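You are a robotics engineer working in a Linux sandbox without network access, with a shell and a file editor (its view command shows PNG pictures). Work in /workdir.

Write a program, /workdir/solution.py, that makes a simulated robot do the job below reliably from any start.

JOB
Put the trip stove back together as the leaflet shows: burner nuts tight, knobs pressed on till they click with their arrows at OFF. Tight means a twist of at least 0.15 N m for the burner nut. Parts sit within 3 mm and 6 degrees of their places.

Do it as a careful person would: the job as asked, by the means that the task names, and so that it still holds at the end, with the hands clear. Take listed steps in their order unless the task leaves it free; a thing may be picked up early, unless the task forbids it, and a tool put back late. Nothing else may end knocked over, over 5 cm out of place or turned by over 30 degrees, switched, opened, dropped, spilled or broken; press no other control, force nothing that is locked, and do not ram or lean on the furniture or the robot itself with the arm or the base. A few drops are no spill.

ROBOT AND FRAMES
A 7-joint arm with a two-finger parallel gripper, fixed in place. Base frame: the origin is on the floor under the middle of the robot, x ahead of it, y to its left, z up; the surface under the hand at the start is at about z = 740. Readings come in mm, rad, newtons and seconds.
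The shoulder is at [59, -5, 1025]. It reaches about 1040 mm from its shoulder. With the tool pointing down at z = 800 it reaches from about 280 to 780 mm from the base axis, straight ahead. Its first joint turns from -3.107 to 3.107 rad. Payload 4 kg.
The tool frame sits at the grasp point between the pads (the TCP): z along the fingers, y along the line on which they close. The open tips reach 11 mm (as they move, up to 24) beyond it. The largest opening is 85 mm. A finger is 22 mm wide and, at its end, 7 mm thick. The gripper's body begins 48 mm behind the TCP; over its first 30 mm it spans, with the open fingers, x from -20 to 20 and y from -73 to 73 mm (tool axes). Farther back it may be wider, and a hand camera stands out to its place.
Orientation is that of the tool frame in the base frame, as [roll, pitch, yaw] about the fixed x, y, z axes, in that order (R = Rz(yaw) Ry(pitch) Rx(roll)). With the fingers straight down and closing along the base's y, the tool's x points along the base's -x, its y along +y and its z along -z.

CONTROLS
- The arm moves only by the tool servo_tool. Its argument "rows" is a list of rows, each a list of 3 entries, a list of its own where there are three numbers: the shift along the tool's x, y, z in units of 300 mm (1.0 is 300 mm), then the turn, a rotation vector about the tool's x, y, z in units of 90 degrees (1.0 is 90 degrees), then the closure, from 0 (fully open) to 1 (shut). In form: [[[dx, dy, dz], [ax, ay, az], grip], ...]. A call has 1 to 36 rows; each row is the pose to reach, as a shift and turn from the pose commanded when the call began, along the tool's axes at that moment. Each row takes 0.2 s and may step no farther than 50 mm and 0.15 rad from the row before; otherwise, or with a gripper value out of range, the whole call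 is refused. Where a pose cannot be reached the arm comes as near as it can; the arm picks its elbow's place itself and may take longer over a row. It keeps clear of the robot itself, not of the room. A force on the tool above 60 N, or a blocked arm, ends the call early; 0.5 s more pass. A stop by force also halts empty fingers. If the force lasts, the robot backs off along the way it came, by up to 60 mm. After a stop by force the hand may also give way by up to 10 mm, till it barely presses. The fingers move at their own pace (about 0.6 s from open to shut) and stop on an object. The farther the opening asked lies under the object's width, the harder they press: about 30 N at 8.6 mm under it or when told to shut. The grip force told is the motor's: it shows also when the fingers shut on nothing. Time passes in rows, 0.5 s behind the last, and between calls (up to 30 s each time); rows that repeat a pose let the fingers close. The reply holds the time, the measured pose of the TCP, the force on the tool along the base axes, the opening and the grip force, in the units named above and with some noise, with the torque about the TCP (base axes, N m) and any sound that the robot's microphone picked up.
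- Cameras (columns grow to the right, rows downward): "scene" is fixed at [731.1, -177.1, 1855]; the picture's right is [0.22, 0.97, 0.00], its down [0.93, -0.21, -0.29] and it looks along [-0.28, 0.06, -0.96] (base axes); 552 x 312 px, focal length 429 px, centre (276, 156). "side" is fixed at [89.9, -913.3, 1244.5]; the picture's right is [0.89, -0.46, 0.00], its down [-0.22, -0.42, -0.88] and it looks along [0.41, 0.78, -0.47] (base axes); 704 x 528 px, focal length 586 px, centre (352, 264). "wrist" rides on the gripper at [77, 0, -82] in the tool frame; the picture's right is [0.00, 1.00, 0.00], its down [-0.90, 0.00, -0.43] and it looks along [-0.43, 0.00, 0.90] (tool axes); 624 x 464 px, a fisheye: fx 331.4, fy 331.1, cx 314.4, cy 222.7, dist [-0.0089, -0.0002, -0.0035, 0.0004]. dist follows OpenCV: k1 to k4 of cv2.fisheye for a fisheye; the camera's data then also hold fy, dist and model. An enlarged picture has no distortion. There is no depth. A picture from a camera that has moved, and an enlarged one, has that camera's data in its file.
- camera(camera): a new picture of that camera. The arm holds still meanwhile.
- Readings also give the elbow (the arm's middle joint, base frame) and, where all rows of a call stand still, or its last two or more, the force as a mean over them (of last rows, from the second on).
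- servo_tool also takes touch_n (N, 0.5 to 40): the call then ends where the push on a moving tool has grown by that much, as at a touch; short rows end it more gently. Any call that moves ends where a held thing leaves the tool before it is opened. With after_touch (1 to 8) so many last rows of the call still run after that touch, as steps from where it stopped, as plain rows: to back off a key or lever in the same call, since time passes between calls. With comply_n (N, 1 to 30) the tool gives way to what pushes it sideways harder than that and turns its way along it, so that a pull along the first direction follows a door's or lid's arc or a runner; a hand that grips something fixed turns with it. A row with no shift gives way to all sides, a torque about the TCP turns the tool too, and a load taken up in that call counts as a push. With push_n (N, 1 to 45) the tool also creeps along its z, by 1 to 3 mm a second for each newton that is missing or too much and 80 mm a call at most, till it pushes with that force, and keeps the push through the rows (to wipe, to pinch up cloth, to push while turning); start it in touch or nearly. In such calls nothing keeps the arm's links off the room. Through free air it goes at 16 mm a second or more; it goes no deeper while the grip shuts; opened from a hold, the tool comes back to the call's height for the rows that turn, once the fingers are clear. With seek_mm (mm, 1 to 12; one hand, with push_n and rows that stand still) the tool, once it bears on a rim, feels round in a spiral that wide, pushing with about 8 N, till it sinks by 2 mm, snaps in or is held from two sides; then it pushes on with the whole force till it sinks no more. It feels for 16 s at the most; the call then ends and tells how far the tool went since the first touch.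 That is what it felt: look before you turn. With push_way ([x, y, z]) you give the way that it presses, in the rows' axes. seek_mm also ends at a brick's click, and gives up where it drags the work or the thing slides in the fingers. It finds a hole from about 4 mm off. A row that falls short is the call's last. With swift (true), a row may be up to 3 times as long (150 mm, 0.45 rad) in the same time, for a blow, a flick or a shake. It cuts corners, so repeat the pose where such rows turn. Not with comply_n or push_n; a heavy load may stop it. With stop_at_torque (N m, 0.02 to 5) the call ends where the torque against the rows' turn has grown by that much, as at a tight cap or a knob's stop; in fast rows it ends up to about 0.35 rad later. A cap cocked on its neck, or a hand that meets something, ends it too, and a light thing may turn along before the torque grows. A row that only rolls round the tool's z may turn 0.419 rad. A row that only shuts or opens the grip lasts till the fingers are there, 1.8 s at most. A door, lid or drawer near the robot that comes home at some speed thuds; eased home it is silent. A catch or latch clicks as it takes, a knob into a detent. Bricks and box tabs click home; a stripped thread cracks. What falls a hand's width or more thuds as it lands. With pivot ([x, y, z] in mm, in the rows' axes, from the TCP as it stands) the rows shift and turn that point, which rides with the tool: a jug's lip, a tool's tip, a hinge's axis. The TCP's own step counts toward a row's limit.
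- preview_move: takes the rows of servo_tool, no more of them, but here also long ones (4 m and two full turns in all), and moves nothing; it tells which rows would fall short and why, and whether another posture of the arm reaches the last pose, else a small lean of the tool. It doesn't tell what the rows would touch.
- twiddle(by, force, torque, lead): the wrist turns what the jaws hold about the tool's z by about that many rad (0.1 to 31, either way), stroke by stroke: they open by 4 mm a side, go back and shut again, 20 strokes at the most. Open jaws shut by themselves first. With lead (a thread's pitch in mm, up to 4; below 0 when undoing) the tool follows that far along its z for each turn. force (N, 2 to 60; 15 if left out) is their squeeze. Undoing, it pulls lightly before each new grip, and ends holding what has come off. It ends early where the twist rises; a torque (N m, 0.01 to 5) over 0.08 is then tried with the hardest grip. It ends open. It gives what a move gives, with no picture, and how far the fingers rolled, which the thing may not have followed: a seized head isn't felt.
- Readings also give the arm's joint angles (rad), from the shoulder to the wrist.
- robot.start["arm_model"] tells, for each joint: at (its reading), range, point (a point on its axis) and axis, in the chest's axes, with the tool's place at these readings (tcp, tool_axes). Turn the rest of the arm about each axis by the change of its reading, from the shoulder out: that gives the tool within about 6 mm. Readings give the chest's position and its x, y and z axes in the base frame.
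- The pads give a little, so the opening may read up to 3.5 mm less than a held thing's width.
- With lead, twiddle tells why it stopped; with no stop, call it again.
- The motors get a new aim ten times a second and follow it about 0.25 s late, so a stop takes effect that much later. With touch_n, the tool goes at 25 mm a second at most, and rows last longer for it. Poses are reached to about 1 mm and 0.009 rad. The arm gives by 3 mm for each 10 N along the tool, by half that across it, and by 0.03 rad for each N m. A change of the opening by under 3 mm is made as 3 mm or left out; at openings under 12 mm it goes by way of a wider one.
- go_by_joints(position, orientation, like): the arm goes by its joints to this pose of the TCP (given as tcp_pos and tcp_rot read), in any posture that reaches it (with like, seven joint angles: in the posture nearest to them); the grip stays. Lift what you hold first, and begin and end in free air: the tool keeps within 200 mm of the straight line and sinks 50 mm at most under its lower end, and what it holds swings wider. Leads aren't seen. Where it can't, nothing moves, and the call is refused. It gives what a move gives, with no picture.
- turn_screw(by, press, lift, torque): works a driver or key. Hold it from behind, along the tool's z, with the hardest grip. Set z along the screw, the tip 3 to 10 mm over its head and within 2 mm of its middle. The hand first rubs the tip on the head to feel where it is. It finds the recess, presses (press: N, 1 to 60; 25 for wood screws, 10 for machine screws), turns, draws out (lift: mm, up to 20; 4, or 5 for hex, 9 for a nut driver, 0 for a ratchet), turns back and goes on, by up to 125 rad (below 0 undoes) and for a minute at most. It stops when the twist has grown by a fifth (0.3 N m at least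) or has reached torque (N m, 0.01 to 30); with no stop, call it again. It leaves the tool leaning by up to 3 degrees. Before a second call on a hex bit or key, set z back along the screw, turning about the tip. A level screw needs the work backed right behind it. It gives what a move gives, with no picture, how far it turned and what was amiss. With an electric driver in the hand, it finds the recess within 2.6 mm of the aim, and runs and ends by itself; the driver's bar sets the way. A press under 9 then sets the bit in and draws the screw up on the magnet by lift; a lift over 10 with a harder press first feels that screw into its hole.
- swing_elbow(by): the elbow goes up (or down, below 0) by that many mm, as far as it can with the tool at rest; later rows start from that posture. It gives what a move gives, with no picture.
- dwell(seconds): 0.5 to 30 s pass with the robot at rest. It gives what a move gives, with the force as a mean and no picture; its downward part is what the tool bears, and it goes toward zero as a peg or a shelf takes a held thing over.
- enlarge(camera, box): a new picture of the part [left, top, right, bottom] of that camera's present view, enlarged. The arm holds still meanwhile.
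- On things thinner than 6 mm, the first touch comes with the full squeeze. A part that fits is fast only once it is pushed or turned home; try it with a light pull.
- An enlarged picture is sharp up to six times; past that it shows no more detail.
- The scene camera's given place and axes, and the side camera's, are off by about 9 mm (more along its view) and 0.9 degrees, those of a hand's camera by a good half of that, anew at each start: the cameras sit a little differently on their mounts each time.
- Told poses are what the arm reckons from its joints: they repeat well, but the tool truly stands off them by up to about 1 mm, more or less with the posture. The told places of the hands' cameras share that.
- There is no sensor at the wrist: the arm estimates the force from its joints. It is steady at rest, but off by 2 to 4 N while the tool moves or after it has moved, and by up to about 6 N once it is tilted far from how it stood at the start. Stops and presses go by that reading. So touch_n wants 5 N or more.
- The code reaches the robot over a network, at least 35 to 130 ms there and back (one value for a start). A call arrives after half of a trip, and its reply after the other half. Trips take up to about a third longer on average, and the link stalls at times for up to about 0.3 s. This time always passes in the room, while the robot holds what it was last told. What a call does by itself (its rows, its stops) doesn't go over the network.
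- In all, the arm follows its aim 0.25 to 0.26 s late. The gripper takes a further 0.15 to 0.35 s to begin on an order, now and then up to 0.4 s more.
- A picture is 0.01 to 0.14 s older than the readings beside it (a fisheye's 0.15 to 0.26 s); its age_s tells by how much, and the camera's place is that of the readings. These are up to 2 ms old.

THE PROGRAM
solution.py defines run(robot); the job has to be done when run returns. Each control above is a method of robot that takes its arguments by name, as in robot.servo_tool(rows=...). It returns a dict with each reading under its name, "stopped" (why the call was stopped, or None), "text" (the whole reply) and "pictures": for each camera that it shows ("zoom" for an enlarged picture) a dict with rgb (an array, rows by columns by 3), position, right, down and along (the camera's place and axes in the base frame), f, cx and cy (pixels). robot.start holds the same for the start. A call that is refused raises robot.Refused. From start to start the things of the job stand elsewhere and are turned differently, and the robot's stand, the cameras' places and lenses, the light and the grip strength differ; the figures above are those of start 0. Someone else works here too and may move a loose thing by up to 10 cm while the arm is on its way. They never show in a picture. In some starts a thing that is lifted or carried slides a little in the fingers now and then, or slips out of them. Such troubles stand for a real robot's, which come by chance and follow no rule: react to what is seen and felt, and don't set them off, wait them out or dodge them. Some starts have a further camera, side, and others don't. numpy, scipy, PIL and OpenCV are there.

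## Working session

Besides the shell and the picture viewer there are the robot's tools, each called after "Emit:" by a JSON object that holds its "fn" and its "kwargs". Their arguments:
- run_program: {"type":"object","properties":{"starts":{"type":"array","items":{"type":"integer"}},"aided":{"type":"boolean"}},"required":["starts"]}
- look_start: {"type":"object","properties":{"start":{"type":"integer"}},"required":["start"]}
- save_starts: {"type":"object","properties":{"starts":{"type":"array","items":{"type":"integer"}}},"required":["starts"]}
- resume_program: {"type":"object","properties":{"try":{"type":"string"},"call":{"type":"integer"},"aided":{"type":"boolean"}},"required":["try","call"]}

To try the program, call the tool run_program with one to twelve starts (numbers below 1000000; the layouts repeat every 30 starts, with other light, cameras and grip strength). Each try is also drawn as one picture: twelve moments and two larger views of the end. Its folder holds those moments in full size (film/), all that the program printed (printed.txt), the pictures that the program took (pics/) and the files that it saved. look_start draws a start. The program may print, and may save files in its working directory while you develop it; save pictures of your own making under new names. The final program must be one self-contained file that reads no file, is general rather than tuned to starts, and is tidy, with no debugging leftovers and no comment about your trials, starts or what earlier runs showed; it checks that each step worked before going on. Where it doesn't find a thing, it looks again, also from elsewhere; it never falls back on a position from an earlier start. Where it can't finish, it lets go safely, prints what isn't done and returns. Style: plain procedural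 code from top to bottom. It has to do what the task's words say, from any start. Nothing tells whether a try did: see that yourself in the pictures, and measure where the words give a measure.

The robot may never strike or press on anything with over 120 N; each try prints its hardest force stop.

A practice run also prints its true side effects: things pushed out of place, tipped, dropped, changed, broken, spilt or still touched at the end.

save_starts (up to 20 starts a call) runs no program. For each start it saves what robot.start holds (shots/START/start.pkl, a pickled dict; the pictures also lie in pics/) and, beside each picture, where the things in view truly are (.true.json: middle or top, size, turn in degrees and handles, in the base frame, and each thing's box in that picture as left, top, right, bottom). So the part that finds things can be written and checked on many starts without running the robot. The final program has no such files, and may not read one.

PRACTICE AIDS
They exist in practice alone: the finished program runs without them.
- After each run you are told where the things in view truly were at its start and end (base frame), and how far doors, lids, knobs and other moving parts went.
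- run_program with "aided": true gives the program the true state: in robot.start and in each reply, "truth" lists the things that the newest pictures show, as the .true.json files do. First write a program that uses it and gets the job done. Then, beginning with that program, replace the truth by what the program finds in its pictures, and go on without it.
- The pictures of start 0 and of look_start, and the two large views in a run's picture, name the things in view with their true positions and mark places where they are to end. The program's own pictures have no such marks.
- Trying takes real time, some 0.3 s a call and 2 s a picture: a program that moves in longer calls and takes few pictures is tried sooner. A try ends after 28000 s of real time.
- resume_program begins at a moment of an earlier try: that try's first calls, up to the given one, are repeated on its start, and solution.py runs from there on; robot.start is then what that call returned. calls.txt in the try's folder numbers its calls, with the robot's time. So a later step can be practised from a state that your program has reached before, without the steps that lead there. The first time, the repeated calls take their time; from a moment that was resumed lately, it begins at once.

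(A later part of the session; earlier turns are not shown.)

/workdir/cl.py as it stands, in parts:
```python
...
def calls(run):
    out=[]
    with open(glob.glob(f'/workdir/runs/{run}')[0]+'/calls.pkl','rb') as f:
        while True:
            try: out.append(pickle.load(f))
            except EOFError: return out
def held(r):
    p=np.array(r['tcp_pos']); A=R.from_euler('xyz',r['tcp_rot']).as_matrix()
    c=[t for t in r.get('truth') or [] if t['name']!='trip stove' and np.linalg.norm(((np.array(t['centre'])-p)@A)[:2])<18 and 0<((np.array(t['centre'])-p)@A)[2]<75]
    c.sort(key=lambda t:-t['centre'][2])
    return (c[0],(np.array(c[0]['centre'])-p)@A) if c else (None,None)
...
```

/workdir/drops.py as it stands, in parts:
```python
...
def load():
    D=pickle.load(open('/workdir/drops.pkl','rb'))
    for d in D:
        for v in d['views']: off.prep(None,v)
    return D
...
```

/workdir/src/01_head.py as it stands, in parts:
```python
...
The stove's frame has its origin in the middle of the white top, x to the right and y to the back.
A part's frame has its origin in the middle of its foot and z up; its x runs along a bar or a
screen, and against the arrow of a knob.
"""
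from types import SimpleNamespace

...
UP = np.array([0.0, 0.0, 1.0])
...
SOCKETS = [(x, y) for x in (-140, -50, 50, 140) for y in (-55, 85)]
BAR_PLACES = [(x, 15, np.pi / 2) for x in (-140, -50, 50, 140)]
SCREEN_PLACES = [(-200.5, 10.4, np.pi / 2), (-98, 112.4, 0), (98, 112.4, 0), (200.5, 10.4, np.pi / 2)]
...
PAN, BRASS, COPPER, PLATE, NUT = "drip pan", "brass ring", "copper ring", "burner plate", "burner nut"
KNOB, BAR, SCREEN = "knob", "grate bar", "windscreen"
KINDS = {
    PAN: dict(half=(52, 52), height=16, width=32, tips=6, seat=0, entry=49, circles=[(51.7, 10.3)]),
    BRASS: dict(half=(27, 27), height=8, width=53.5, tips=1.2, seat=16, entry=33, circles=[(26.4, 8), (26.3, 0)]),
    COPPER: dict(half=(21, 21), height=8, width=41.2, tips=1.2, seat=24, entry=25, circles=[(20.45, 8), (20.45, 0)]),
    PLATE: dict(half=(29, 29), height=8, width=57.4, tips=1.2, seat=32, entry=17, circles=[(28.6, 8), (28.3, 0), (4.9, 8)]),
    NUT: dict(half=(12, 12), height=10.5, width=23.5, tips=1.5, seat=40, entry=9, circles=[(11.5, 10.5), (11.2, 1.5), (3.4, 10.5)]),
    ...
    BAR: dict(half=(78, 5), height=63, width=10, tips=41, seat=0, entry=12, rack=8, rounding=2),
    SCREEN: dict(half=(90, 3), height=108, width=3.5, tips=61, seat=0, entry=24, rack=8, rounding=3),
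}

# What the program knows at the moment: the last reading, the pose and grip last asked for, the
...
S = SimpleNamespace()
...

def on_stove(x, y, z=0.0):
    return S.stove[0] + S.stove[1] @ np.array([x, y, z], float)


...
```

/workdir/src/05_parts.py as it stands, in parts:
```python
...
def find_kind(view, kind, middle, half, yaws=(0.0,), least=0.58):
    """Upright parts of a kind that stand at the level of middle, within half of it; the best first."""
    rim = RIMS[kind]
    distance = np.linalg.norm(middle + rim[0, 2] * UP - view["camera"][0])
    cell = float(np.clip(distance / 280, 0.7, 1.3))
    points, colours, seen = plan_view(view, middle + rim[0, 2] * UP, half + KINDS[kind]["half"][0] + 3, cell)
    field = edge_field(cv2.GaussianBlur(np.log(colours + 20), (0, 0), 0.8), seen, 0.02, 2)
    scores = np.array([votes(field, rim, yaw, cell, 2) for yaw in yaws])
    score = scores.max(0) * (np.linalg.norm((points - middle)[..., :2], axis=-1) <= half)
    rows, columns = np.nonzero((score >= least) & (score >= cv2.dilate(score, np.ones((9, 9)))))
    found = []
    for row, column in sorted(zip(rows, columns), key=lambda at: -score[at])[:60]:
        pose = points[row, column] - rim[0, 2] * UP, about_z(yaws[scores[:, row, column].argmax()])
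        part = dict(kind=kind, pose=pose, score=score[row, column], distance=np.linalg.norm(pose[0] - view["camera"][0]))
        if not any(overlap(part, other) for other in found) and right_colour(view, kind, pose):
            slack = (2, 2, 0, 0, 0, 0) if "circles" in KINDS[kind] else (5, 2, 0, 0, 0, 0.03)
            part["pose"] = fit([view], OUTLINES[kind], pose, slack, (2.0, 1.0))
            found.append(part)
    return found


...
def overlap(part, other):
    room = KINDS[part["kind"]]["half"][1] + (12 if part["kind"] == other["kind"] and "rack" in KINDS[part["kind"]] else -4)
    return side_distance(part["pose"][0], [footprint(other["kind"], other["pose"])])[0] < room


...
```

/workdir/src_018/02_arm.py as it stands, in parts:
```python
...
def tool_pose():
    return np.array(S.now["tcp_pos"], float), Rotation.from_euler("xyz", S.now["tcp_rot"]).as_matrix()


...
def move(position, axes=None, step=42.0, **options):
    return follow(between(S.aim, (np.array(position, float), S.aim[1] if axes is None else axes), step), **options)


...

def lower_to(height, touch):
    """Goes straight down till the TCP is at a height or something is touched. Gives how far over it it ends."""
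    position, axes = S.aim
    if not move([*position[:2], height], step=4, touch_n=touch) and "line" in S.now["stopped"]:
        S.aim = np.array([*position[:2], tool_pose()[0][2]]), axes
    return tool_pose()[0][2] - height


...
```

```bash
cd /workdir && cat src/07_job.py
```

```text
# ---------------------------------------------------------------- taking a part

def top_of(kind, pose):
    return pose[0] + pose[1][:, 2] * KINDS[kind]["height"]


def look_at(kind, pose):
    return look(top_of(kind, pose), KINDS[kind]["half"][0] * 1.15 + 10)


def in_hand(kind):
    """Whether the shut jaws are on a part of a kind. If they seem not to be, they are read once more at rest."""
    def felt():
        return abs(S.now["grip_width"] - KINDS[kind]["width"]) < 3.5 and S.now["grip_width"] > 1.5 and S.now["grip_force"] > 8

    if not felt():
        say("unsure", kind, S.now["grip_width"], S.now["grip_force"])
        pause()
    return felt()


def alike(kind):
    return [other for other in KINDS if ("rack" in KINDS[other]) == ("rack" in KINDS[kind])]


def choose(kind):
    """The loose part of a kind to take next. Looks round the table when none is known."""
    for again in (False, True, None):
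        known = sorted((part for part in S.loose if part["kind"] == kind), key=lambda part: -part["score"])
        if known:
            return min(known[:missing(kind)], key=lambda part: np.linalg.norm(part["pose"][0] - S.shoulder) - 60 * part["score"])
        if again is not None:
            survey(alike(kind), again)
    raise GiveUp(f"no loose {kind} was found")


def closer_look(part, pick):
    """Looks at a part from just over it. Gives it as it lies now, or None if it is not there."""
    kind, (position, axes) = part["kind"], part["pose"]
    travel(hover(pick, part))
    view = look(top_of(kind, part["pose"]), KINDS[kind]["half"][0] + 55)
    forget(part)
    if "rack" in KINDS[kind]:
        found = find_kind(view, kind, position, 60, yaw_of(axes) + np.arange(-0.1, 0.11, 0.025), 0.5)
        for other in found:
            note(other)
        found = [other for other in found if abs((other["pose"][0] - position) @ axes[:, 1]) < 16]
    else:
        note_parts(view, [other for other in alike(kind) if other != kind], position, 85)
        found = find_kind(view, kind, position, 30, least=0.45)
    if not found:
        return None
    fresh = found[0]
    if kind == KNOB:
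        fresh["pose"] = arrow_pose(view, fresh["pose"])
    S.loose = [other for other in S.loose if not overlap(fresh, other) and not overlap(other, fresh)] + [fresh]
    return fresh


def look_round(point, kind):
    """Searches the table round a point from higher up."""
    travel(viewpoint(table_point(point, kind) + KINDS[kind]["height"] * UP, 290))
    note_parts(look(), alike(kind), point, 220)


def approach(kind, place, avoid):
    """Finds a part and comes over it. Gives the part and the plan for it, or None."""
    part = choose(kind)
    plan = plan_grasp(part, place, avoid)
    for _ in range(3):
        S.closure = 1 - min(FULL_OPENING, KINDS[kind]["width"] + 16) / FULL_OPENING
        fresh = closer_look(part, plan[0])
        if fresh is None:
            look_round(part["pose"][0], kind)
            return None
        shift = (fresh["pose"][0] - part["pose"][0]) @ part["pose"][1]
        part, plan = fresh, plan_grasp(fresh, place, avoid)
        if np.hypot(*shift[:2]) < 12 and ("rack" not in KINDS[kind] or abs(shift[1]) < 4):
            break
    return part, plan


def best_fit(view, outline, pose, starts, slack, tolerance):
    """The best of the fits that begin at some shifts from a pose, and its support."""
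    poses = [fit([view], outline, shifted(pose, np.r_[start, 0, 0, 0.0]), slack, (2.5, 1.2, 0.6)) for start in starts]
    scores = [support(view, outline, pose, tolerance)[1] for pose in poses]
    return poses[int(np.argmax(scores))], max(scores)


def is_there(kind, pose):
    """Looks whether a part stands at a pose. A screen may lean in its slot."""
    leans = (0, -3, 3) if kind == SCREEN else (0,)
    slack = (2, 2, 0, 0, 0, 0.01) if "rack" in KINDS[kind] else (2, 2, 1, 0, 0, 0)
    seen, score = best_fit(look_at(kind, pose), OUTLINES[kind], pose, [(0, y, 0) for y in leans], slack, 0.6)
    shift = grip_of(pose, seen)[0]
    say("there", kind, shift, "%.2f" % score)
    return score > 0.4 and (abs(shift) < [3, 3 + max(leans), 4]).all()


def make_room(part, opening):
    """With the open fingers round a screen's bead, tips it in its slot away from a close neighbour."""
    across = part["pose"][1][:, 1]
    gaps = [(other["pose"][0] - part["pose"][0]) @ across for other in S.loose if other["kind"] == SCREEN and other is not part]
    shift = sum(np.sign(gap) * np.clip(34 + opening / 2 - abs(gap), 0, 7) for gap in gaps)
    say("room", np.array(gaps), shift)
    if abs(shift) > 1:
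        lower_to(S.aim[0][2] - 28, 7)
        move(S.aim[0] - shift * across)


def grasp(part, plan):
    """Takes a part and draws it out of its rack. Gives what is held, or None."""
    kind, spec = part["kind"], KINDS[part["kind"]]
    pick, opening, taken, _ = plan
    above = lifted(pick, depth_of(kind) + 8)
    S.closure = 1 - opening / FULL_OPENING
    if np.linalg.norm(above[1] - S.aim[1]) > 0.3 or np.hypot(*(above[0] - S.aim[0])[:2]) > 8:
        travel(lifted(above, 22))
    settle(*above)
    if kind == SCREEN:
        make_room(part, opening)
    elif kind != BAR and not is_there(kind, taken):
        rise(40)
        return None
    short = lower_to(pick[0][2], 7)
    say("grasp", kind, "short %.1f" % short, (S.now["stopped"] or "")[:20], "lean %.2f" % np.arcsin(-pick[1][2, 0]), "open", opening)
    if short < (16 if kind == SCREEN else 3):
        if S.now["stopped"]:
            rise(1.2)
        jaws(0)
    say("shut", S.now["grip_width"], S.now["grip_force"], S.now["ft_force"])
    if not in_hand(kind):
        jaws(opening)
        rise(depth_of(kind) + 30)
        return None
    grip = grip_of(tool_pose(), taken)
    grip[0][1] = 0
    forget(part)
    if "rack" in spec:
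        rise(28, step=10)
    return dict(kind=kind, grip=grip, origin=taken, pitch=-np.arcsin(-pick[1][2, 0]))


def let_go(kind):
    jaws(KINDS[kind]["width"] + {BAR: 7, SCREEN: 22}.get(kind, 10))
    rise(depth_of(kind) + 36)
    pause()


def put_back(held):
    """Sets a held part down where it was taken from, feeling for the slot of a rack."""
    kind, (position, axes) = held["kind"], held["origin"]
    for y in (0, 3.5, -3.5, 0) if kind == SCREEN else (0,):
        goal = carrying((position + y * axes[:, 1], axes), held["grip"])
        travel(lifted(goal, depth_of(kind) + 30), held)
        settle(*lifted(goal, depth_of(kind) + 25))
        if lower_to(goal[0][2] - 3, 8) < 7:
            break
    let_go(kind)


# ---------------------------------------------------------------- setting a part in

def held_pose(held):
    position, axes = tool_pose()
    return position + axes @ held["grip"][0], axes @ held["grip"][1]


def measure_round(held):
    """Looks at a round part in the hand and corrects its pose in the tool's frame."""
    kind, known = held["kind"], held_pose(held)
    view, outline = look_at(kind, known), OUTLINES[kind]
    expected = known[0], view["tool"][1] @ FLIP @ Rotation.from_rotvec([0, held["pitch"], 0]).as_matrix()
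    level, level_score = best_fit(view, outline, expected, [(0, 0, 0), (-3, 0, 0), (3, 0, 0)], (3, 1, 0, 0, 0, 0), 0.3)
    slid, slid_score = best_fit(view, outline, level, [(0, 0, 0), (-2, 0, -3), (-4, 0, -6)], (4, 1, 4, 0, 0.08, 0), 0.3)
    shift, turn = grip_of(expected, slid)
    moved = slid_score > level_score + 0.08 and (abs(shift[2]) > 2.5 or abs(turn[0, 2]) > 0.07)
    say("in hand", kind, grip_of(expected, level)[0], "%.2f" % level_score, shift, "%.1f %.2f" % (np.degrees(turn[0, 2]), slid_score), "MOVED" * bool(moved))
    if max(level_score, slid_score) < 0.4:
        return
    pose = slid if moved else level
    if moved:
        held["pitch"] += np.arcsin(turn[0, 2])
    held["grip"] = grip_of(view["tool"], (pose[0], pose[1] @ expected[1].T @ known[1]))
    held["grip"][0][1] = 0


def measure_end(held, starts):
    """Looks where the end of a held bar or screen is and corrects its pose in the tool's frame."""
    kind, known = held["kind"], held_pose(held)
    outline, forward = OUTLINES[kind], np.sign(held["grip"][1][0, 0])
    end = outline[outline[:, 0] * forward > KINDS[kind]["half"][0] - 18]
    view = look(top_of(kind, known) + forward * KINDS[kind]["half"][0] * known[1][:, 0], 25)
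    pose, score = best_fit(view, end, known, [(x, 0, 0) for x in starts], (2, 1, 0, 0, 0, 0), 0.4)
    say("end", kind, grip_of(known, pose)[0], "%.2f" % score)
    if score > 0.6:
        held["grip"][0][0] = grip_of(view["tool"], pose)[0][0]


def grip_anew(held):
    """Stands a bar or a screen on the bare top between the burners and takes it again, which levels it
    and takes out a slide."""
    kind, heading = held["kind"], back_heading()
    spot = on_stove(0, -15), about_z(heading if held["grip"][1][0, 0] > 0 else heading + np.pi)
    goal = carrying(spot, held["grip"])
    if not travel(lifted(goal, depth_of(kind) + 14), held):
        return
    gap = lower_to(goal[0][2] - 5, 16)
    if not in_hand(kind):
        return
    move([*S.aim[0][:2], tool_pose()[0][2] - 0.5])
    jaws(KINDS[kind]["width"] + 6)
    lower_to(holding(kind, spot, heading, -held["pitch"])[0][2], 7)
    jaws(0)
    pause()
    old = held["grip"][0].copy()
    held["grip"][0][2] += (held_pose(held)[0][2] - spot[0][2]) / np.cos(held["pitch"])
    measure_end(held, (0, -4, 4, -8, 8))
    say("stood gap %.1f" % gap, old, held["grip"][0], S.now["grip_width"])


def insert(held, placed):
    """Lowers a held part on to its place, which is given in the stove's frame. True once it is down."""
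    kind, racked = held["kind"], "rack" in KINDS[held["kind"]]
    entry = KINDS[kind]["entry"]
    for attempt, offset in enumerate([(0, 0), (0, 0), (1.4, 0), (-1.4, 0), (0, 1.6), (0, -1.6), (0, 0)]):
        if racked and (attempt or kind == SCREEN and S.now["grip_width"] > 4.5 or dev_force(kind, attempt)):
            grip_anew(held)
        aim = on_stove(*(placed[0] + placed[1] @ [*offset, 0])), S.stove[1] @ placed[1]
        arrived = in_hand(kind) and travel(lifted(carrying(aim, held["grip"]), entry + depth_of(kind) + 8), held)
        if not in_hand(kind):
            return False
        if not arrived or not attempt and not stove_in_place(held):
            say("ASTRAY", arrived, S.now["stopped"])
            find_stove_again(held)
            continue
        measure_end(held, (0,)) if racked else measure_round(held)
        goal = carrying(aim, held["grip"])
        if racked:
            move(*lifted(goal, entry + depth_of(kind) + 6))
            lower_to(goal[0][2] + entry + 8, 7)
        if not S.now["stopped"]:
            settle(*lifted(goal, entry + (8 if racked else depth_of(kind) + 6)), held["grip"][0] * racked)
            say("settled", grip_of(aim, held_pose(held))[0], np.degrees(Rotation.from_matrix(grip_of(aim, held_pose(held))[1]).as_rotvec()))
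            lower_to(goal[0][2] - 4, 12 if racked else 8)
        gap = tool_pose()[0][2] - goal[0][2]
        say("insert", kind, offset, "gap %.1f" % gap, (tool_pose()[0] - goal[0])[:2], S.now["ft_force"], S.now["grip_width"], (S.now["stopped"] or "")[:20])
        if kind == NUT and 7.5 < gap < 14 and in_hand(kind):
            follow([S.aim] * 4, push_n=10, seek_mm=4)
            gap = tool_pose()[0][2] - goal[0][2]
            say("seek", "gap %.1f" % gap, (tool_pose()[0] - goal[0])[:2], S.now["stopped"])
        if not in_hand(kind):
            return False
        if gap < {NUT: 7.5, BAR: 2.5, SCREEN: 2.5}.get(kind, 5):
            return True
        rise(entry + 10, step=10)
    return False


def twiddle(by, torque):
    """Turns the nut between the jaws. Gives how far the fingers rolled."""
    S.now = S.robot.twiddle(by=by, force=15, torque=torque, lead=1)
    S.aim, S.closure = tool_pose(), 1 - S.now["grip_width"] / FULL_OPENING
    say("twiddle", by, torque, S.now["tcp_pos"], S.now["tcp_rot"], S.now["text"].split("1.0]]")[-1].replace("\n", " | "))
    return S.now["fingers rolled"]


def tighten(place, foot):
    """Runs a nut that sits on its stud down the thread and draws it tight. True if it stopped as a tight one does."""
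    jaws(KINDS[NUT]["width"] + 9)
    tool = holding(NUT, (np.array([*place[0][:2], foot + 1.5]), None), back_heading(), 0)
    rise(4)
    settle(*tool)
    turned, tight = 0.0, False
    for _ in range(6):
        rolled = twiddle(float(np.clip(41 - turned, 4, 14)), 0.2)
        turned += rolled
        tight = bool(S.now["stopped"]) and (turned > 33 or rolled < 0.5)
        if tight:
            twiddle(1.5, 0.4)
            break
        settle(np.array([*tool[0][:2], tool[0][2] - min(turned, 39) / (2 * np.pi)]), S.aim[1])
    rise(25)
    move(*lifted(tool, 40))
    pause()
    return tight


def arrow_error(place):
    """How far the arrow of the knob at a place is turned from OFF."""
    view = look_at(KNOB, place)
    pose = arrow_pose(view, fit([view], OUTLINES[KNOB], place, (1, 1, 2, 0, 0, 0), (2.5, 1.2, 0.6)))
    say("arrow %.1f" % np.degrees(wrap(yaw_of(pose[1]) - yaw_of(place[1]))))
    return wrap(yaw_of(pose[1]) - yaw_of(place[1]))


def press_knob(place):
    """Takes a knob that sits on its stem by the rib, turns its arrow to OFF and presses it on. True if it clicked."""
    off = yaw_of(place[1])
    down = place[0] + (15.5 + tip_length(10)) * UP
    let_go(KNOB)
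    for _ in range(6):
        S.closure = 1 - 22 / FULL_OPENING
        follow(between(S.aim, (down + 30 * UP, attitude(off))) + [(down + 30 * UP, attitude(off))] * 2)
        error = arrow_error(place)
        heading, turn = off + wrap(2 * error) / 2, np.clip(error, -1, 1)
        settle(down + 18 * UP, attitude(heading))
        if lower_to(down[2], 7) < 4:
            jaws(0)
        say("rib", S.now["grip_width"], tool_pose()[0] - down, S.now["ft_force"])
        if abs(S.now["grip_width"] - 10) < 2:
            move(S.aim[0], attitude(heading - turn))
            for force in (12, 24, 32, 40) if turn == error else ():
                follow([S.aim] * 6, push_n=force)
                say("press", force, tool_pose()[0] - down, S.now["ft_force"], S.now["text"].split("heard")[1:])
                if "heard" in S.now["text"]:
                    jaws(22)
                    rise(45)
                    pause()
                    catch_up()
                    return abs(arrow_error(place)) < np.radians(5)
        jaws(22)
        rise(45)
        pause()
        catch_up()
    return False


def mount(kind, x, y, turn):
    """Fetches a part of a kind and sets it at its place on the stove."""
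    def place():
        return on_stove(x, y, KINDS[kind]["seat"]), S.stove[1] @ about_z(turn)

    avoid = []
    for _ in range(10):
        found = approach(kind, place(), avoid)
        if found is None:
            continue
        part, plan = found
        S.held = grasp(part, plan)
        if S.held is None:
            avoid.append(yaw_of(plan[0][1] @ FLIP))
            continue
        if not insert(S.held, grip_of(S.stove, plan[3])):
            say("LOST" if not in_hand(kind) else "STUCK", kind, S.now["stopped"])
            if in_hand(kind):
                put_back(S.held)
            else:
                let_go(kind)
            point = tool_pose()[0]
            S.closure = 0.0
            look_round(point, kind)
            continue
        if kind == NUT:
            done = tighten(place(), held_pose(S.held)[0][2])
        elif kind == KNOB:
            done = press_knob(place())
        else:
            let_go(kind)
            done = True
        if not (is_there(kind, place()) and done):
            say("NOT SEATED", kind)
        S.mounted.append(dict(kind=kind, pose=place()))
        return
    raise GiveUp(f"a {kind} could not be mounted")


def steps():
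    """The leaflet's steps in their order: a kind of part and its place on the stove (x, y, turn)."""
    burners = [(kind, (x, y, np.pi / 2)) for kind in (PAN, BRASS, COPPER, PLATE, NUT) for x, y in POSTS[::-1]]
    return (burners + [(KNOB, (x, y, np.pi / 2)) for x, y in STEMS[::-1]]
            + [(BAR, place) for place in BAR_PLACES] + [(SCREEN, place) for place in SCREEN_PLACES])


def run(robot):
    begin(robot)
    try:
        views = find_stove()
        say("stove", S.stove[0], np.degrees(yaw_of(S.stove[1])), S.fix[:3], np.degrees(S.fix[3:]))
        S.leaflet = (on_stove(0, 140, -STOVE_HEIGHT), S.stove[1]), 330
        find_leaflet(views + survey(list(KINDS)))
        say("found", {kind: sum(part["kind"] == kind for part in S.loose) for kind in KINDS})
        for kind, (x, y, turn) in dev_steps(steps()):
            try:
                mount(kind, x, y, turn)
            except GiveUp as reason:
                print("Not done:", reason)
                if S.now["grip_force"] > 8:
                    raise
                S.mounted.append(dict(kind=kind, pose=(on_stove(x, y, KINDS[kind]["seat"]), S.stove[1] @ about_z(turn))))
        travel(overview())
        look()
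    except GiveUp as reason:
        print("Not done:", reason)
```

```bash
cd /workdir && cat src/t5.py drops.py x26.py off.py lv.py; ls runs | tail -40
```

```text
_follow = follow
DROP = []
def follow(poses, **options):
    if DROP and len(poses) > 4:
        k, width = DROP.pop()
        k = min(k, len(poses) - 3)
        batch = poses[:k + 3]
        origin, axes = S.aim
        rows = [[list((p - origin) @ axes / 300), list(Rotation.from_matrix(axes.T @ a).as_rotvec() / (np.pi / 2)),
                 S.closure if i < k else 1 - (width + 9) / FULL_OPENING] for i, (p, a) in enumerate(batch)]
        S.now = S.robot.servo_tool(rows=rows)
        S.closure = rows[-1][2]
        S.aim = batch[-1]
        return False
    return _follow(poses, **options)

def dropped(point):
    for side in (0, -100, 100):
        pose = viewpoint(point, 270)
        travel((pose[0] + side * pose[1][:, 1], pose[1]))
        look()

def run(robot):
    begin(robot)
    rng = np.random.default_rng(int(abs(robot.start["pictures"]["wrist"]["rgb"].astype(int).sum())))
    views = find_stove()
    S.leaflet = (on_stove(0, 140, -STOVE_HEIGHT), S.stove[1]), 330
    find_leaflet(views + survey(list(KINDS)))
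    s = steps()
    for n in (0, 1, 2, 4, 6, 7, 8, 9, 10, 11, 3, 5, 16, 12, 13, 19):
        kind, (x, y, turn) = s[n]
        place = on_stove(x, y, KINDS[kind]["seat"]), S.stove[1] @ about_z(turn)
        if not any(p["kind"] == kind for p in S.loose):
            continue
        found = approach(kind, place, [])
        if found is None:
            continue
        part, plan = found
        S.held = grasp(part, plan)
        if S.held is None:
            continue
        k = int(rng.integers(0, 8) if "rack" in KINDS[kind] else rng.choice([2, 2, 6, 5, 6, 4, 6, 2, 13, 8, 3, 10]))
        DROP.append((k, KINDS[kind]["width"]))
        travel(lifted(carrying(plan[3], S.held["grip"]), KINDS[kind]["entry"] + depth_of(kind) + 8), S.held)
        pause()
        point = tool_pose()[0]
        rise(40)
        S.closure = 0.0
        S.dropped = kind, point, plan[2], k
        say("DROP", kind, k, point, plan[2][0])
        known = [dict(p) for p in S.loose]
        dropped(table_point(point) + 40 * UP)
import off,glob,os,pickle,numpy as np,cv2
M=off.load()
NAME={M.PAN:'pan',M.BRASS:'brass',M.COPPER:'copper',M.PLATE:'plate',M.BAR:'bar',M.SCREEN:'screen'}
def build():
    out=[]
    for run in sorted(glob.glob('runs/021_*')):
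        L=off.log(os.path.basename(run))
        idx=[i for i,v in enumerate(L) if v['tag']=='dropped']
        for n in range(0,len(idx),3):
            V=[L[i] for i in idx[n:n+3]]
            kind,point,origin,k=V[0]['state']['dropped']
            before=L[idx[n]-1]['truth']; t=None
            if kind in NAME:
                seen={tuple(x['centre']):x for v in V+L[idx[n]+3:idx[n]+4] for x in v['truth'] if NAME[kind] in x['name']}
                others=[x for v in L[:idx[n]] for x in v['truth'] if NAME[kind] in x['name'] and np.linalg.norm(np.array(x['centre'][:2])-origin[0][:2])>12]
                c=[x for x in seen.values() if not any(np.linalg.norm(np.array(x['centre'])-o['centre'])<4 for o in others)]
                t=min(c,key=lambda x:np.linalg.norm(np.array(x['centre'][:2])-point[:2])) if c else None
            for v in V: v.pop('image')
            out.append(dict(run=os.path.basename(run)[9:],kind=kind,point=point,origin=origin,k=k,views=V,truth=t))
    pickle.dump(out,open('drops.pkl','wb'))
def load():
    D=pickle.load(open('/workdir/drops.pkl','rb'))
    for d in D:
        for v in d['views']: off.prep(None,v)
    return D
if __name__=='__main__':
    build(); D=load()
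    print(D[0]['truth'])
    for kind in NAME:
        print(kind,' '.join('%s/%d'%((d['truth']['tilt'],d['truth']['centre'][2]-740) if d['truth'] else ('?',0)) for d in D if d['kind']==kind))
import os
os.environ['OMP_NUM_THREADS']=os.environ['OPENBLAS_NUM_THREADS']='1'
import drops,off,lv,sys,numpy as np,cv2,time
from multiprocessing import Pool
cv2.setNumThreads(1)
M=drops.M; D=drops.load()
def one(i):
    d=D[i]; V=d['views']; off.restore(M,V[0]); kind=d['kind']
    M.S.loose=list(M.S.loose)
    prev=[e for e in D[:i] if e['run']==d['run'] and e['kind']==kind and e['truth']]
    for e in prev: M.S.loose.append(dict(kind=kind,pose=(np.array(e['truth']['centre'])-M.UP*M.KINDS[kind]['height']/2,M.about_z(np.radians(e['truth']['yaw'])))))
    t=time.time()
    if kind==M.BAR: sc,pose=M.find_stray_bar(V,d['point'],150)
    elif kind==M.SCREEN: sc,pose=M.find_stray_screen(V,d['point'],150)
    else: sc,pose=M.find_round_stray(kind,V,d['point'],200)
    t=time.time()-t
    v=V[0]; big='rack' in M.KINDS[kind]
    c=M.middle_of(kind,pose) if pose else M.table_point(d['point'])
    u=M.project(v,c); h=125 if big else 50 if kind!=M.PAN else 80; z=200/(2*h)
    im=cv2.resize(cv2.getRectSubPix(v['rgb'],(2*h,2*h),tuple(map(float,u))),(200,200))
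    txt='%d none'%i
    if pose:
        pts=np.array([[x,0,57] for x in range(-78,79,13)]+[[x,0,k] for x in(-70,70) for k in range(0,50,12)]) if kind==M.BAR else np.array([[x,0,k] for x in range(-90,91,10) for k in (0,105)]+[[x,0,k] for x in(-90,90) for k in range(0,105,21)]) if big else M.RIMS[kind][::3,:3]
        for q in M.project(v,pose[0]+pts@pose[1].T): cv2.circle(im,tuple(int(a) for a in (q-u)*z+100),1,(0,255,255),-1)
        tilt=np.degrees(np.arccos(pose[1][2,2]))
        txt='%d %.2f t%.0f z%.0f'%(i,sc,tilt,c[2]-740)
        if d['truth']: txt+=' | t%d %s'%(d['truth']['tilt'],np.round(c-d['truth']['centre']).astype(int))
    return im,txt,t
idx=[i for i,d in enumerate(D) if any(a in d['kind'] for a in sys.argv[1:])]
with Pool(os.cpu_count()) as p: R=p.map(one,idx,1)
print('; '.join(r[1] for r in R)); print('time',np.mean([r[2] for r in R]))
lv.sheet([r[0] for r in R],[r[1].split('|')[0] for r in R],w=200 if len(R)<=24 else 140,cols=6 if len(R)<=24 else 9)
import glob,pickle,cv2,numpy as np,types,sys
def load(extra=''):
    m=types.ModuleType('sol'); exec(compile(''.join(open(f).read() for f in sorted(glob.glob('/workdir/src/0*.py')))+extra,'sol','exec'),m.__dict__); return m
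def prep(m,view,zoom=False):
    view['image']=cv2.GaussianBlur(view['rgb'].astype(np.float32),(0,0),1.2 if zoom else .7); return view
def log(run,m=None):
    out=[]
    with open(glob.glob(f'/workdir/runs/{run}')[0]+'/log.pkl','rb') as f:
        while True:
            try: r=pickle.load(f)
            except EOFError: break
            r['rgb']=cv2.imdecode(r.pop('png'),1); out.append(prep(m,r,r['zoom']))
    return out
def restore(m,v):
    for k,x in v['state'].items(): setattr(m.S,k,x)
np.set_printoptions(precision=2,suppress=True,linewidth=200)
import off,sys,cv2,numpy as np
def sheet(ims,labels,w=420,cols=3,out='v/a.png'):
    T=[]
    for im,l in zip(ims,labels):
        s=w/max(im.shape[:2]); t=cv2.resize(im,None,fx=s,fy=s,interpolation=cv2.INTER_AREA); t=np.ascontiguousarray(t)
        cv2.putText(t,l,(3,14),0,0.45,(255,255,0),1); T.append(t)
    H=max(t.shape[0] for t in T)
    T=[np.pad(t,((0,H-t.shape[0]),(0,w-t.shape[1]),(0,0))) for t in T]
    while len(T)%cols: T.append(T[0]*0)
    cv2.imwrite(out,np.vstack([np.hstack(T[i:i+cols]) for i in range(0,len(T),cols)])[...,::-1])
if __name__=='__main__':
    L=off.log(sys.argv[1]); 
    if len(sys.argv)==2:
        print(' '.join('%d:%s@%.0f'%(i,v['tag'][:6],v['t']) for i,v in enumerate(L))); sys.exit()
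    if sys.argv[2]=='t': idx=[i for i,v in enumerate(L) if float(sys.argv[3])<=v['t']<=float(sys.argv[4])]
    else: idx=[int(a) for a in sys.argv[2:]]
    sheet([L[i]['rgb'] for i in idx],['%d %s %.0f'%(i,L[i]['tag'],L[i]['t']) for i in idx],w=420 if len(idx)<=9 else 320,cols=3 if len(idx)<=9 else 4)
016_start8
016_start9
017_start11
017_start6
018_start1
018_start6
019_start0
019_start10
019_start12
019_start13
019_start14
019_start15
019_start16
019_start3
019_start4
019_start7
020_start1
020_start13
020_start19
020_start22
020_start25
020_start31
020_start34
020_start37
020_start4
020_start43
020_start6
020_start7
021_start0
021_start10
021_start11
021_start12
021_start14
021_start17
021_start2
021_start20
021_start3
021_start5
021_start8
021_start9
```

View /workdir/start0/pics/000_side.png

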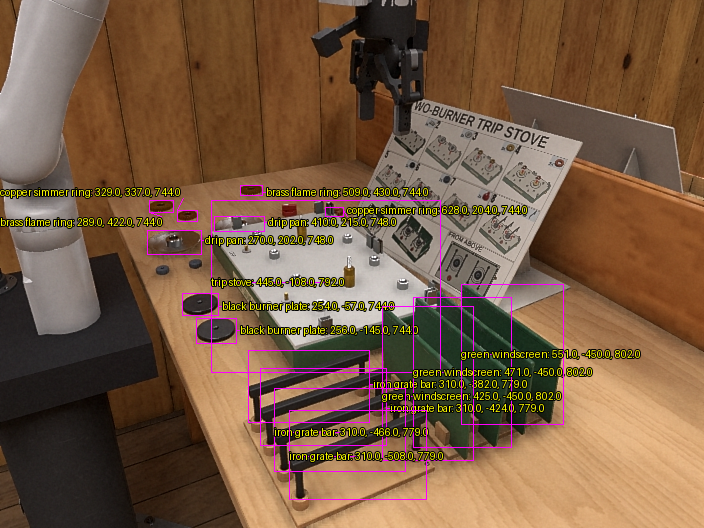

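```bash
cd /workdir && time python3 x26.py pan brass copper 2>&1 | tail -5
```

```text
0 0.73 t1 z4 | t0 [-1  1 -4]; 1 0.76 t4 z8 | t0 [0 0 0]; 2 0.82 t2 z2 | t0 [-1  0 -2]; 3 0.84 t3 z3 | t0 [ 0  1 -1]; 10 0.84 t2 z2 | t0 [ 0  1 -2]; 11 none; 16 0.80 t4 z6 | t0 [ 0  0 -2]; 17 0.77 t18 z10 | t17 [ 0  0 -1]; 18 0.77 t19 z10 | t161 [ 0  0 -1]; 25 0.82 t1 z4 | t0 [0 0 0]; 26 0.75 t2 z4 | t0 [0 0 0]; 31 0.71 t3 z7 | t0 [-1  0 -1]; 32 0.64 t4 z9 | t0 [-1 -1  1]; 33 0.83 t1 z3 | t0 [-1  0 -1]; 34 0.79 t7 z2 | t0 [-1  0 -2]; 41 0.76 t7 z1 | t0 [-1  0 -3]; 42 0.87 t9 z3 | t0 [-1  0 -1]; 47 0.73 t1 z5 | t0 [-1  0 -3]; 48 0.67 t4 z9 | t0 [0 0 1]; 49 0.76 t3 z4 | t0 [0 0 0]; 50 0.65 t5 z13 | t0 [0 1 1]; 56 0.75 t1 z4 | t0 [0 0 0]; 57 0.86 t1 z3 | t180 [ 0  0 -1]; 61 0.72 t3 z5 | t0 [ 1  0 -3]; 62 0.78 t1 z64 | t0 [0 0 1]; 63 0.80 t2 z3 | t0 [ 0  1 -1]; 64 0.86 t3 z4 | t0 [0 0 0]; 71 0.77 t1 z3 | t0 [ 1  0 -1]; 72 0.81 t2 z2 | t0 [ 1  0 -2]; 77 0.71 t3 z5 | t0 [ 0  0 -3]; 78 0.78 t1 z61 | t0 [ 0  0 -2]; 79 0.76 t1 z3 | t0 [ 1  0 -1]; 80 0.85 t3 z3 | t0 [ 0  1 -1]; 87 0.84 t1 z3 | t0 [ 0  0 -1]; 88 0.78 t4 z2 | t0 [ 0  0 -2]; 93 0.72 t12 z74 | t10 [ 0  0 -1]; 94 0.73 t4 z8 | t0 [0 0 0]; 95 0.76 t0 z3 | t180 [ 0  0 -1]; 102 0.84 t2 z3 | t180 [ 0  0 -1]; 107 0.74 t2 z6 | t0 [-1  1 -2]; 108 0.84 t1 z63 | t0 [0 0 0]; 109 0.83 t14 z11 | t15 [0 0 0]; 116 0.85 t0 z3 | t0 [ 0 -1 -1]; 121 0.75 t5 z9 | t0 [0 0 1]; 122 0.72 t1 z9 | t0 [-1  0  1]; 123 0.83 t1 z3 | t0 [ 0  0 -1]; 124 0.77 t3 z3 | t0 [-1  0 -1]; 130 0.85 t1 z3 | t0 [-1  1 -1]; 131 0.81 t4 z3 | t0 [-1  1 -1]; 136 0.70 t2 z4 | t0 [ 0  1 -4]; 137 0.65 t2 z6 | t0 [ 0  1 -2]; 138 0.82 t2 z15 | t0 [0 0 0]; 139 0.80 t11 z2 | t0 [ 0  1 -2]; 145 0.77 t0 z2 | t0 [ 0  1 -2]; 146 0.57 t32 z5 | t0 [0 0 1]; 151 0.78 t2 z5 | t0 [ 0  0 -3]; 152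 0.80 t1 z9 | t0 [0 0 1]; 153 0.83 t2 z2 | t0 [ 0  0 -2]; 154 0.84 t8 z3 | t0 [ 0  1 -1]; 157 0.87 t1 z14 | t0 [ 0  0 -1]; 158 0.84 t6 z3 | t0 [ 0  1 -1]; 163 0.69 t8 z14 | t8 [0 0 0]; 164 0.71 t7 z9 | t0 [1 1 1]; 165 0.90 t1 z60 | t0 [0 1 1]; 166 0.72 t3 z4 | t0 [-1  1  0]; 172 0.73 t15 z12 | t16 [0 1 1]; 173 0.84 t5 z59 | t0 [0 1 0]
time 5.027306578052578
real	2m53.484s
user	5m25.330s
sys	0m11.196s
```

```bash
cd /workdir && cp v/a.png v/b.png && time python3 x26.py plate nut knob 2>&1 | tail -5
```

```text
4 0.75 t1 z4 | t0 [1 1 0]; 5 0.86 t2 z58 | t0 [ 0  1 -1]; 6 0.79 t5 z4; 7 0.79 t4 z5; 8 0.84 t2 z12; 9 0.81 t4 z11; 19 0.78 t17 z66 | t17 [ 1  1 -1]; 20 0.78 t4 z3 | t0 [ 0  0 -1]; 21 0.74 t7 z60; 22 0.80 t6 z60; 23 0.65 t44 z75; 24 0.77 t7 z12; 35 0.80 t2 z59 | t0 [0 0 0]; 36 0.75 t1 z4 | t0 [0 0 0]; 37 0.73 t11 z4; 38 0.75 t13 z61; 39 0.72 t7 z11; 40 0.69 t1 z12; 51 0.88 t0 z90 | t0 [0 0 0]; 52 0.65 t1 z3 | t0 [ 0  0 -1]; 53 0.77 t6 z60; 54 0.81 t1 z13; 55 0.82 t2 z12; 65 0.77 t5 z4 | t0 [ 0 -1  0]; 66 0.81 t1 z3 | t0 [ 0 -1 -1]; 67 0.87 t4 z5; 68 0.88 t1 z60; 69 0.75 t3 z67; 70 0.81 t3 z67; 81 0.79 t1 z4 | t0 [ 1 -1  0]; 82 0.78 t2 z4 | t0 [1 0 0]; 83 0.79 t5 z5; 84 0.87 t1 z4; 85 0.82 t3 z12; 86 0.84 t1 z11; 96 0.73 t13 z65 | t13 [0 0 0]; 97 0.77 t0 z3 | t0 [ 0  0 -1]; 98 none; 99 none; 100 0.72 t0 z13; 101 0.74 t4 z12; 110 0.80 t1 z5 | t0 [0 0 1]; 111 0.77 t0 z5 | t0 [0 0 1]; 112 0.84 t5 z6; 113 0.90 t1 z62; 114 0.61 t7 z14; 115 0.78 t4 z26; 125 0.80 t16 z66 | t15 [1 1 0]; 126 0.69 t12 z9 | t168 [ 1 -1 -1]; 127 0.94 t1 z61; 128 0.81 t5 z12; 129 0.73 t6 z12; 140 0.81 t2 z58 | t0 [ 1  0 -1]; 141 0.80 t14 z65 | t14 [ 0  1 -1]; 142 0.77 t12 z61; 143 none; 144 0.84 t1 z23; 155 none; 156 0.81 t2 z11; 167 0.82 t7 z4 | t0 [0 0 0]; 168 0.75 t1 z5 | t0 [0 0 1]; 169 0.81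 t7 z61; 170 0.82 t2 z12; 171 0.76 t3 z13
time 5.373668286949396
real	2m56.566s
user	5m31.443s
sys	0m11.961s
```

View /workdir/v/a.png

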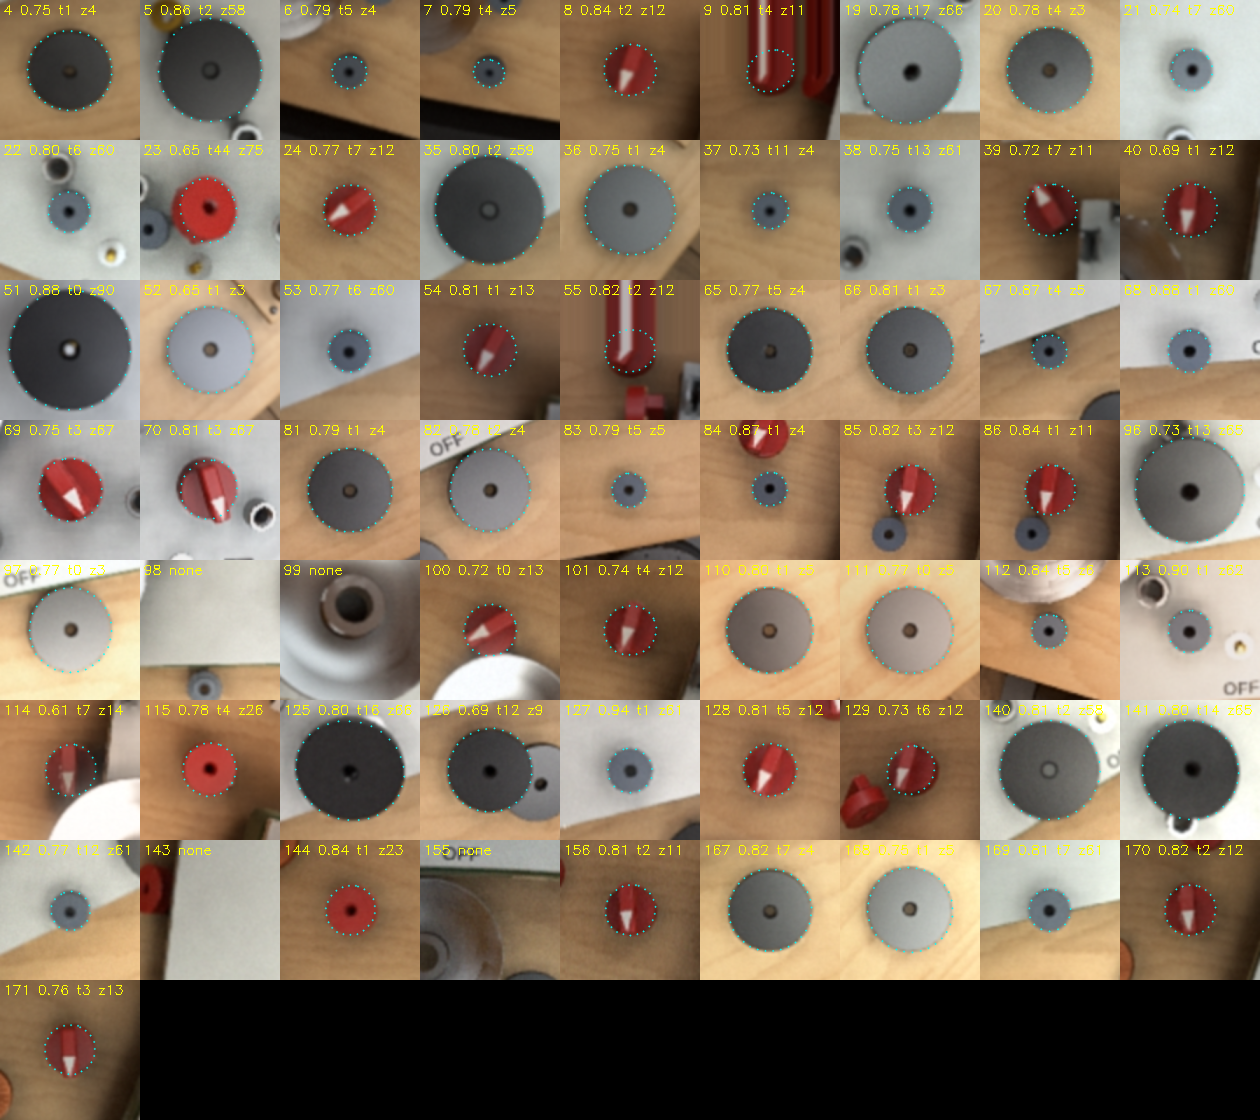

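```bash
cd /workdir && cp -r src src_021 && python3 - <<'EOF'
import re
def sub(f, a, b, n=1):
    s=open(f).read()
    assert a in s, (f,a)
    s=s.replace(a,b) if n==0 else s.replace(a,b,n)
    open(f,'w').write(s)
H='src/01_head.py'
sub(H,'''A part's frame has its origin in the middle of its foot and z up; its x runs along a bar or a
screen, and against the arrow of a knob.
''','''A part's frame has its origin in the middle of its foot and z up; its x runs along a bar or a
screen, and against the arrow of a knob. A bar that lies on its side counts as a kind of its own:
its foot is the lower face of its rail, and its legs point along -y.
''')
sub(H,'BAR_PLACES = [(x, 15, np.pi / 2) for x in (-140, -50, 50, 140)]','BAR_PLACES = [(x, 15, np.pi / 2) for x in (-50, 50, 140, -140)]')
sub(H,'KNOB, BAR, SCREEN = "knob", "grate bar", "windscreen"','KNOB, BAR, SCREEN, LYING_BAR = "knob", "grate bar", "windscreen", "lying bar"\nROUND, RACKED = (PAN, BRASS, COPPER, PLATE, NUT, KNOB), (BAR, SCREEN)')
sub(H,'''rack=8, rounding=3),
''','''rack=8, rounding=3),
    LYING_BAR: dict(half=(78, 6), height=10, width=12, tips=1.0),
''')
sub(H,'''def on_stove(''','''def tilt_of(axes):
    return np.arccos(np.clip(axes[2, 2], -1, 1))


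def on_stove(''')
A='src/02_arm.py'
sub(A,'''def lower_to(height, touch):
    """Goes straight down till the TCP is at a height or something is touched. Gives how far over it it ends."""
    position, axes = S.aim
    if not move([*position[:2], height], step=4, touch_n=touch) and "line" in S.now["stopped"]:
        S.aim = np.array([*position[:2], tool_pose()[0][2]]), axes
''','''def lower_to(height, touch, line=UP):
    """Goes down along a line till the TCP is at a height or something is touched. Gives how far over it it ends."""
    (position, axes), slope = S.aim, line / line[2]
    if not move(position + slope * (height - position[2]), step=4, touch_n=touch) and "line" in S.now["stopped"]:
        S.aim = position + slope * (tool_pose()[0][2] - position[2]), axes
''')
for f in ('src/05_parts.py','src/06_plan.py','src/07_job.py'):
    s=open(f).read()
    s=s.replace('"rack" in KINDS[part["kind"]]','part["kind"] in RACKED').replace('"rack" in KINDS[held["kind"]]','held["kind"] in RACKED')
    s=s.replace('"rack" not in KINDS[kind]','kind in ROUND').replace('"rack" in KINDS[kind]','kind in RACKED').replace('"rack" in spec','kind in RACKED').replace('"circles" in KINDS[kind]','kind in ROUND')
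    open(f,'w').write(s)
EOF
grep -n "RACKED\|ROUND\|\"rack\"\|in KINDS" src/0*.py; grep -h "line" runs/019_start0/say.txt | head -3; python3 - <<'EOF'
import pickle,glob
seen={}
for f in glob.glob('/workdir/runs/0[12]*/calls.pkl'):
    with open(f,'rb') as h:
        while True:
            try: n,k,r=pickle.load(h)
            except Exception: break
            if r['stopped']:
                import re
                key=re.sub(r'[-\d.]+','#',r['stopped']); seen[key]=seen.get(key,0)+1
for k,v in seen.items(): print(v,k)
EOF
```

```text
src/01_head.py:49:ROUND, RACKED = (PAN, BRASS, COPPER, PLATE, NUT, KNOB), (BAR, SCREEN)
src/05_parts.py:19:OUTLINES = {kind: outline_of(kind) for kind in KINDS}
src/05_parts.py:20:RIMS = {kind: circle(*spec["circles"][0]) if "circles" in spec else OUTLINES[kind] for kind, spec in KINDS.items()}
src/05_parts.py:32:    rim, inward = RIMS[kind], KINDS[kind]["half"][1] * (1 if kind in RACKED else 0.3)
src/05_parts.py:67:            slack = (2, 2, 0, 0, 0, 0) if kind in ROUND else (5, 2, 0, 0, 0, 0.03)
src/05_parts.py:88:    room = KINDS[part["kind"]]["half"][1] + (12 if part["kind"] == other["kind"] and part["kind"] in RACKED else -4)
src/05_parts.py:93:    return (4 if kind in RACKED else 2) - sum(part["kind"] == kind for part in S.mounted)
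src/05_parts.py:98:    return np.array([point[0], point[1], S.stove[0][2] - STOVE_HEIGHT + KINDS[kind].get("rack", 0)])
src/05_parts.py:104:        yaws = np.arange(0, np.pi, 0.05) if kind in RACKED else (0.0,)
src/05_parts.py:148:        if racks and not any(kind in RACKED for kind in kinds):
src/05_parts.py:152:        note_parts(views[-1], [kind for kind in kinds if (kind in RACKED) == racks], on_stove(x, y), half)
src/06_plan.py:17:             for part in S.loose if part["kind"] in RACKED]
src/06_plan.py:133:    if kind in RACKED:
src/06_plan.py:145:            cost = (400 if kind in RACKED else 60) * abs(lean) + 3 * abs(wrap(heading - final)) + 4 * abs(wrap(final - back_heading()))
src/07_job.py:25:    return [other for other in KINDS if ("rack" in KINDS[other]) == (kind in RACKED)]
src/07_job.py:45:    if kind in RACKED:
src/07_job.py:80:        if np.hypot(*shift[:2]) < 12 and (kind in ROUND or abs(shift[1]) < 4):
src/07_job.py:95:    slack = (2, 2, 0, 0, 0, 0.01) if kind in RACKED else (2, 2, 1, 0, 0, 0)
src/07_job.py:141:    if kind in RACKED:
src/07_job.py:226:    kind, racked = held["kind"], held["kind"] in RACKED
src/07_job.py:384:        say("found", {kind: sum(part["kind"] == kind for part in S.loose) for kind in KINDS})
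476 stopped in row #: the force on the tool changed by as much as was asked; the commanded pose now lies on the row's line, as far along as the tool got
25 stopped in row #: the torque grew by the amount asked; the commanded pose is now the measured one
46 the twist at the wrist rose to the torque asked for
9 stopped in row #: it sank and bears again, or is held from two sides; the commanded pose is now the measured one
20 stopped in row #: the held thing left the tool; the commanded pose is now the measured one
2 it turns too hard, or the strokes slip, at about # N m
```

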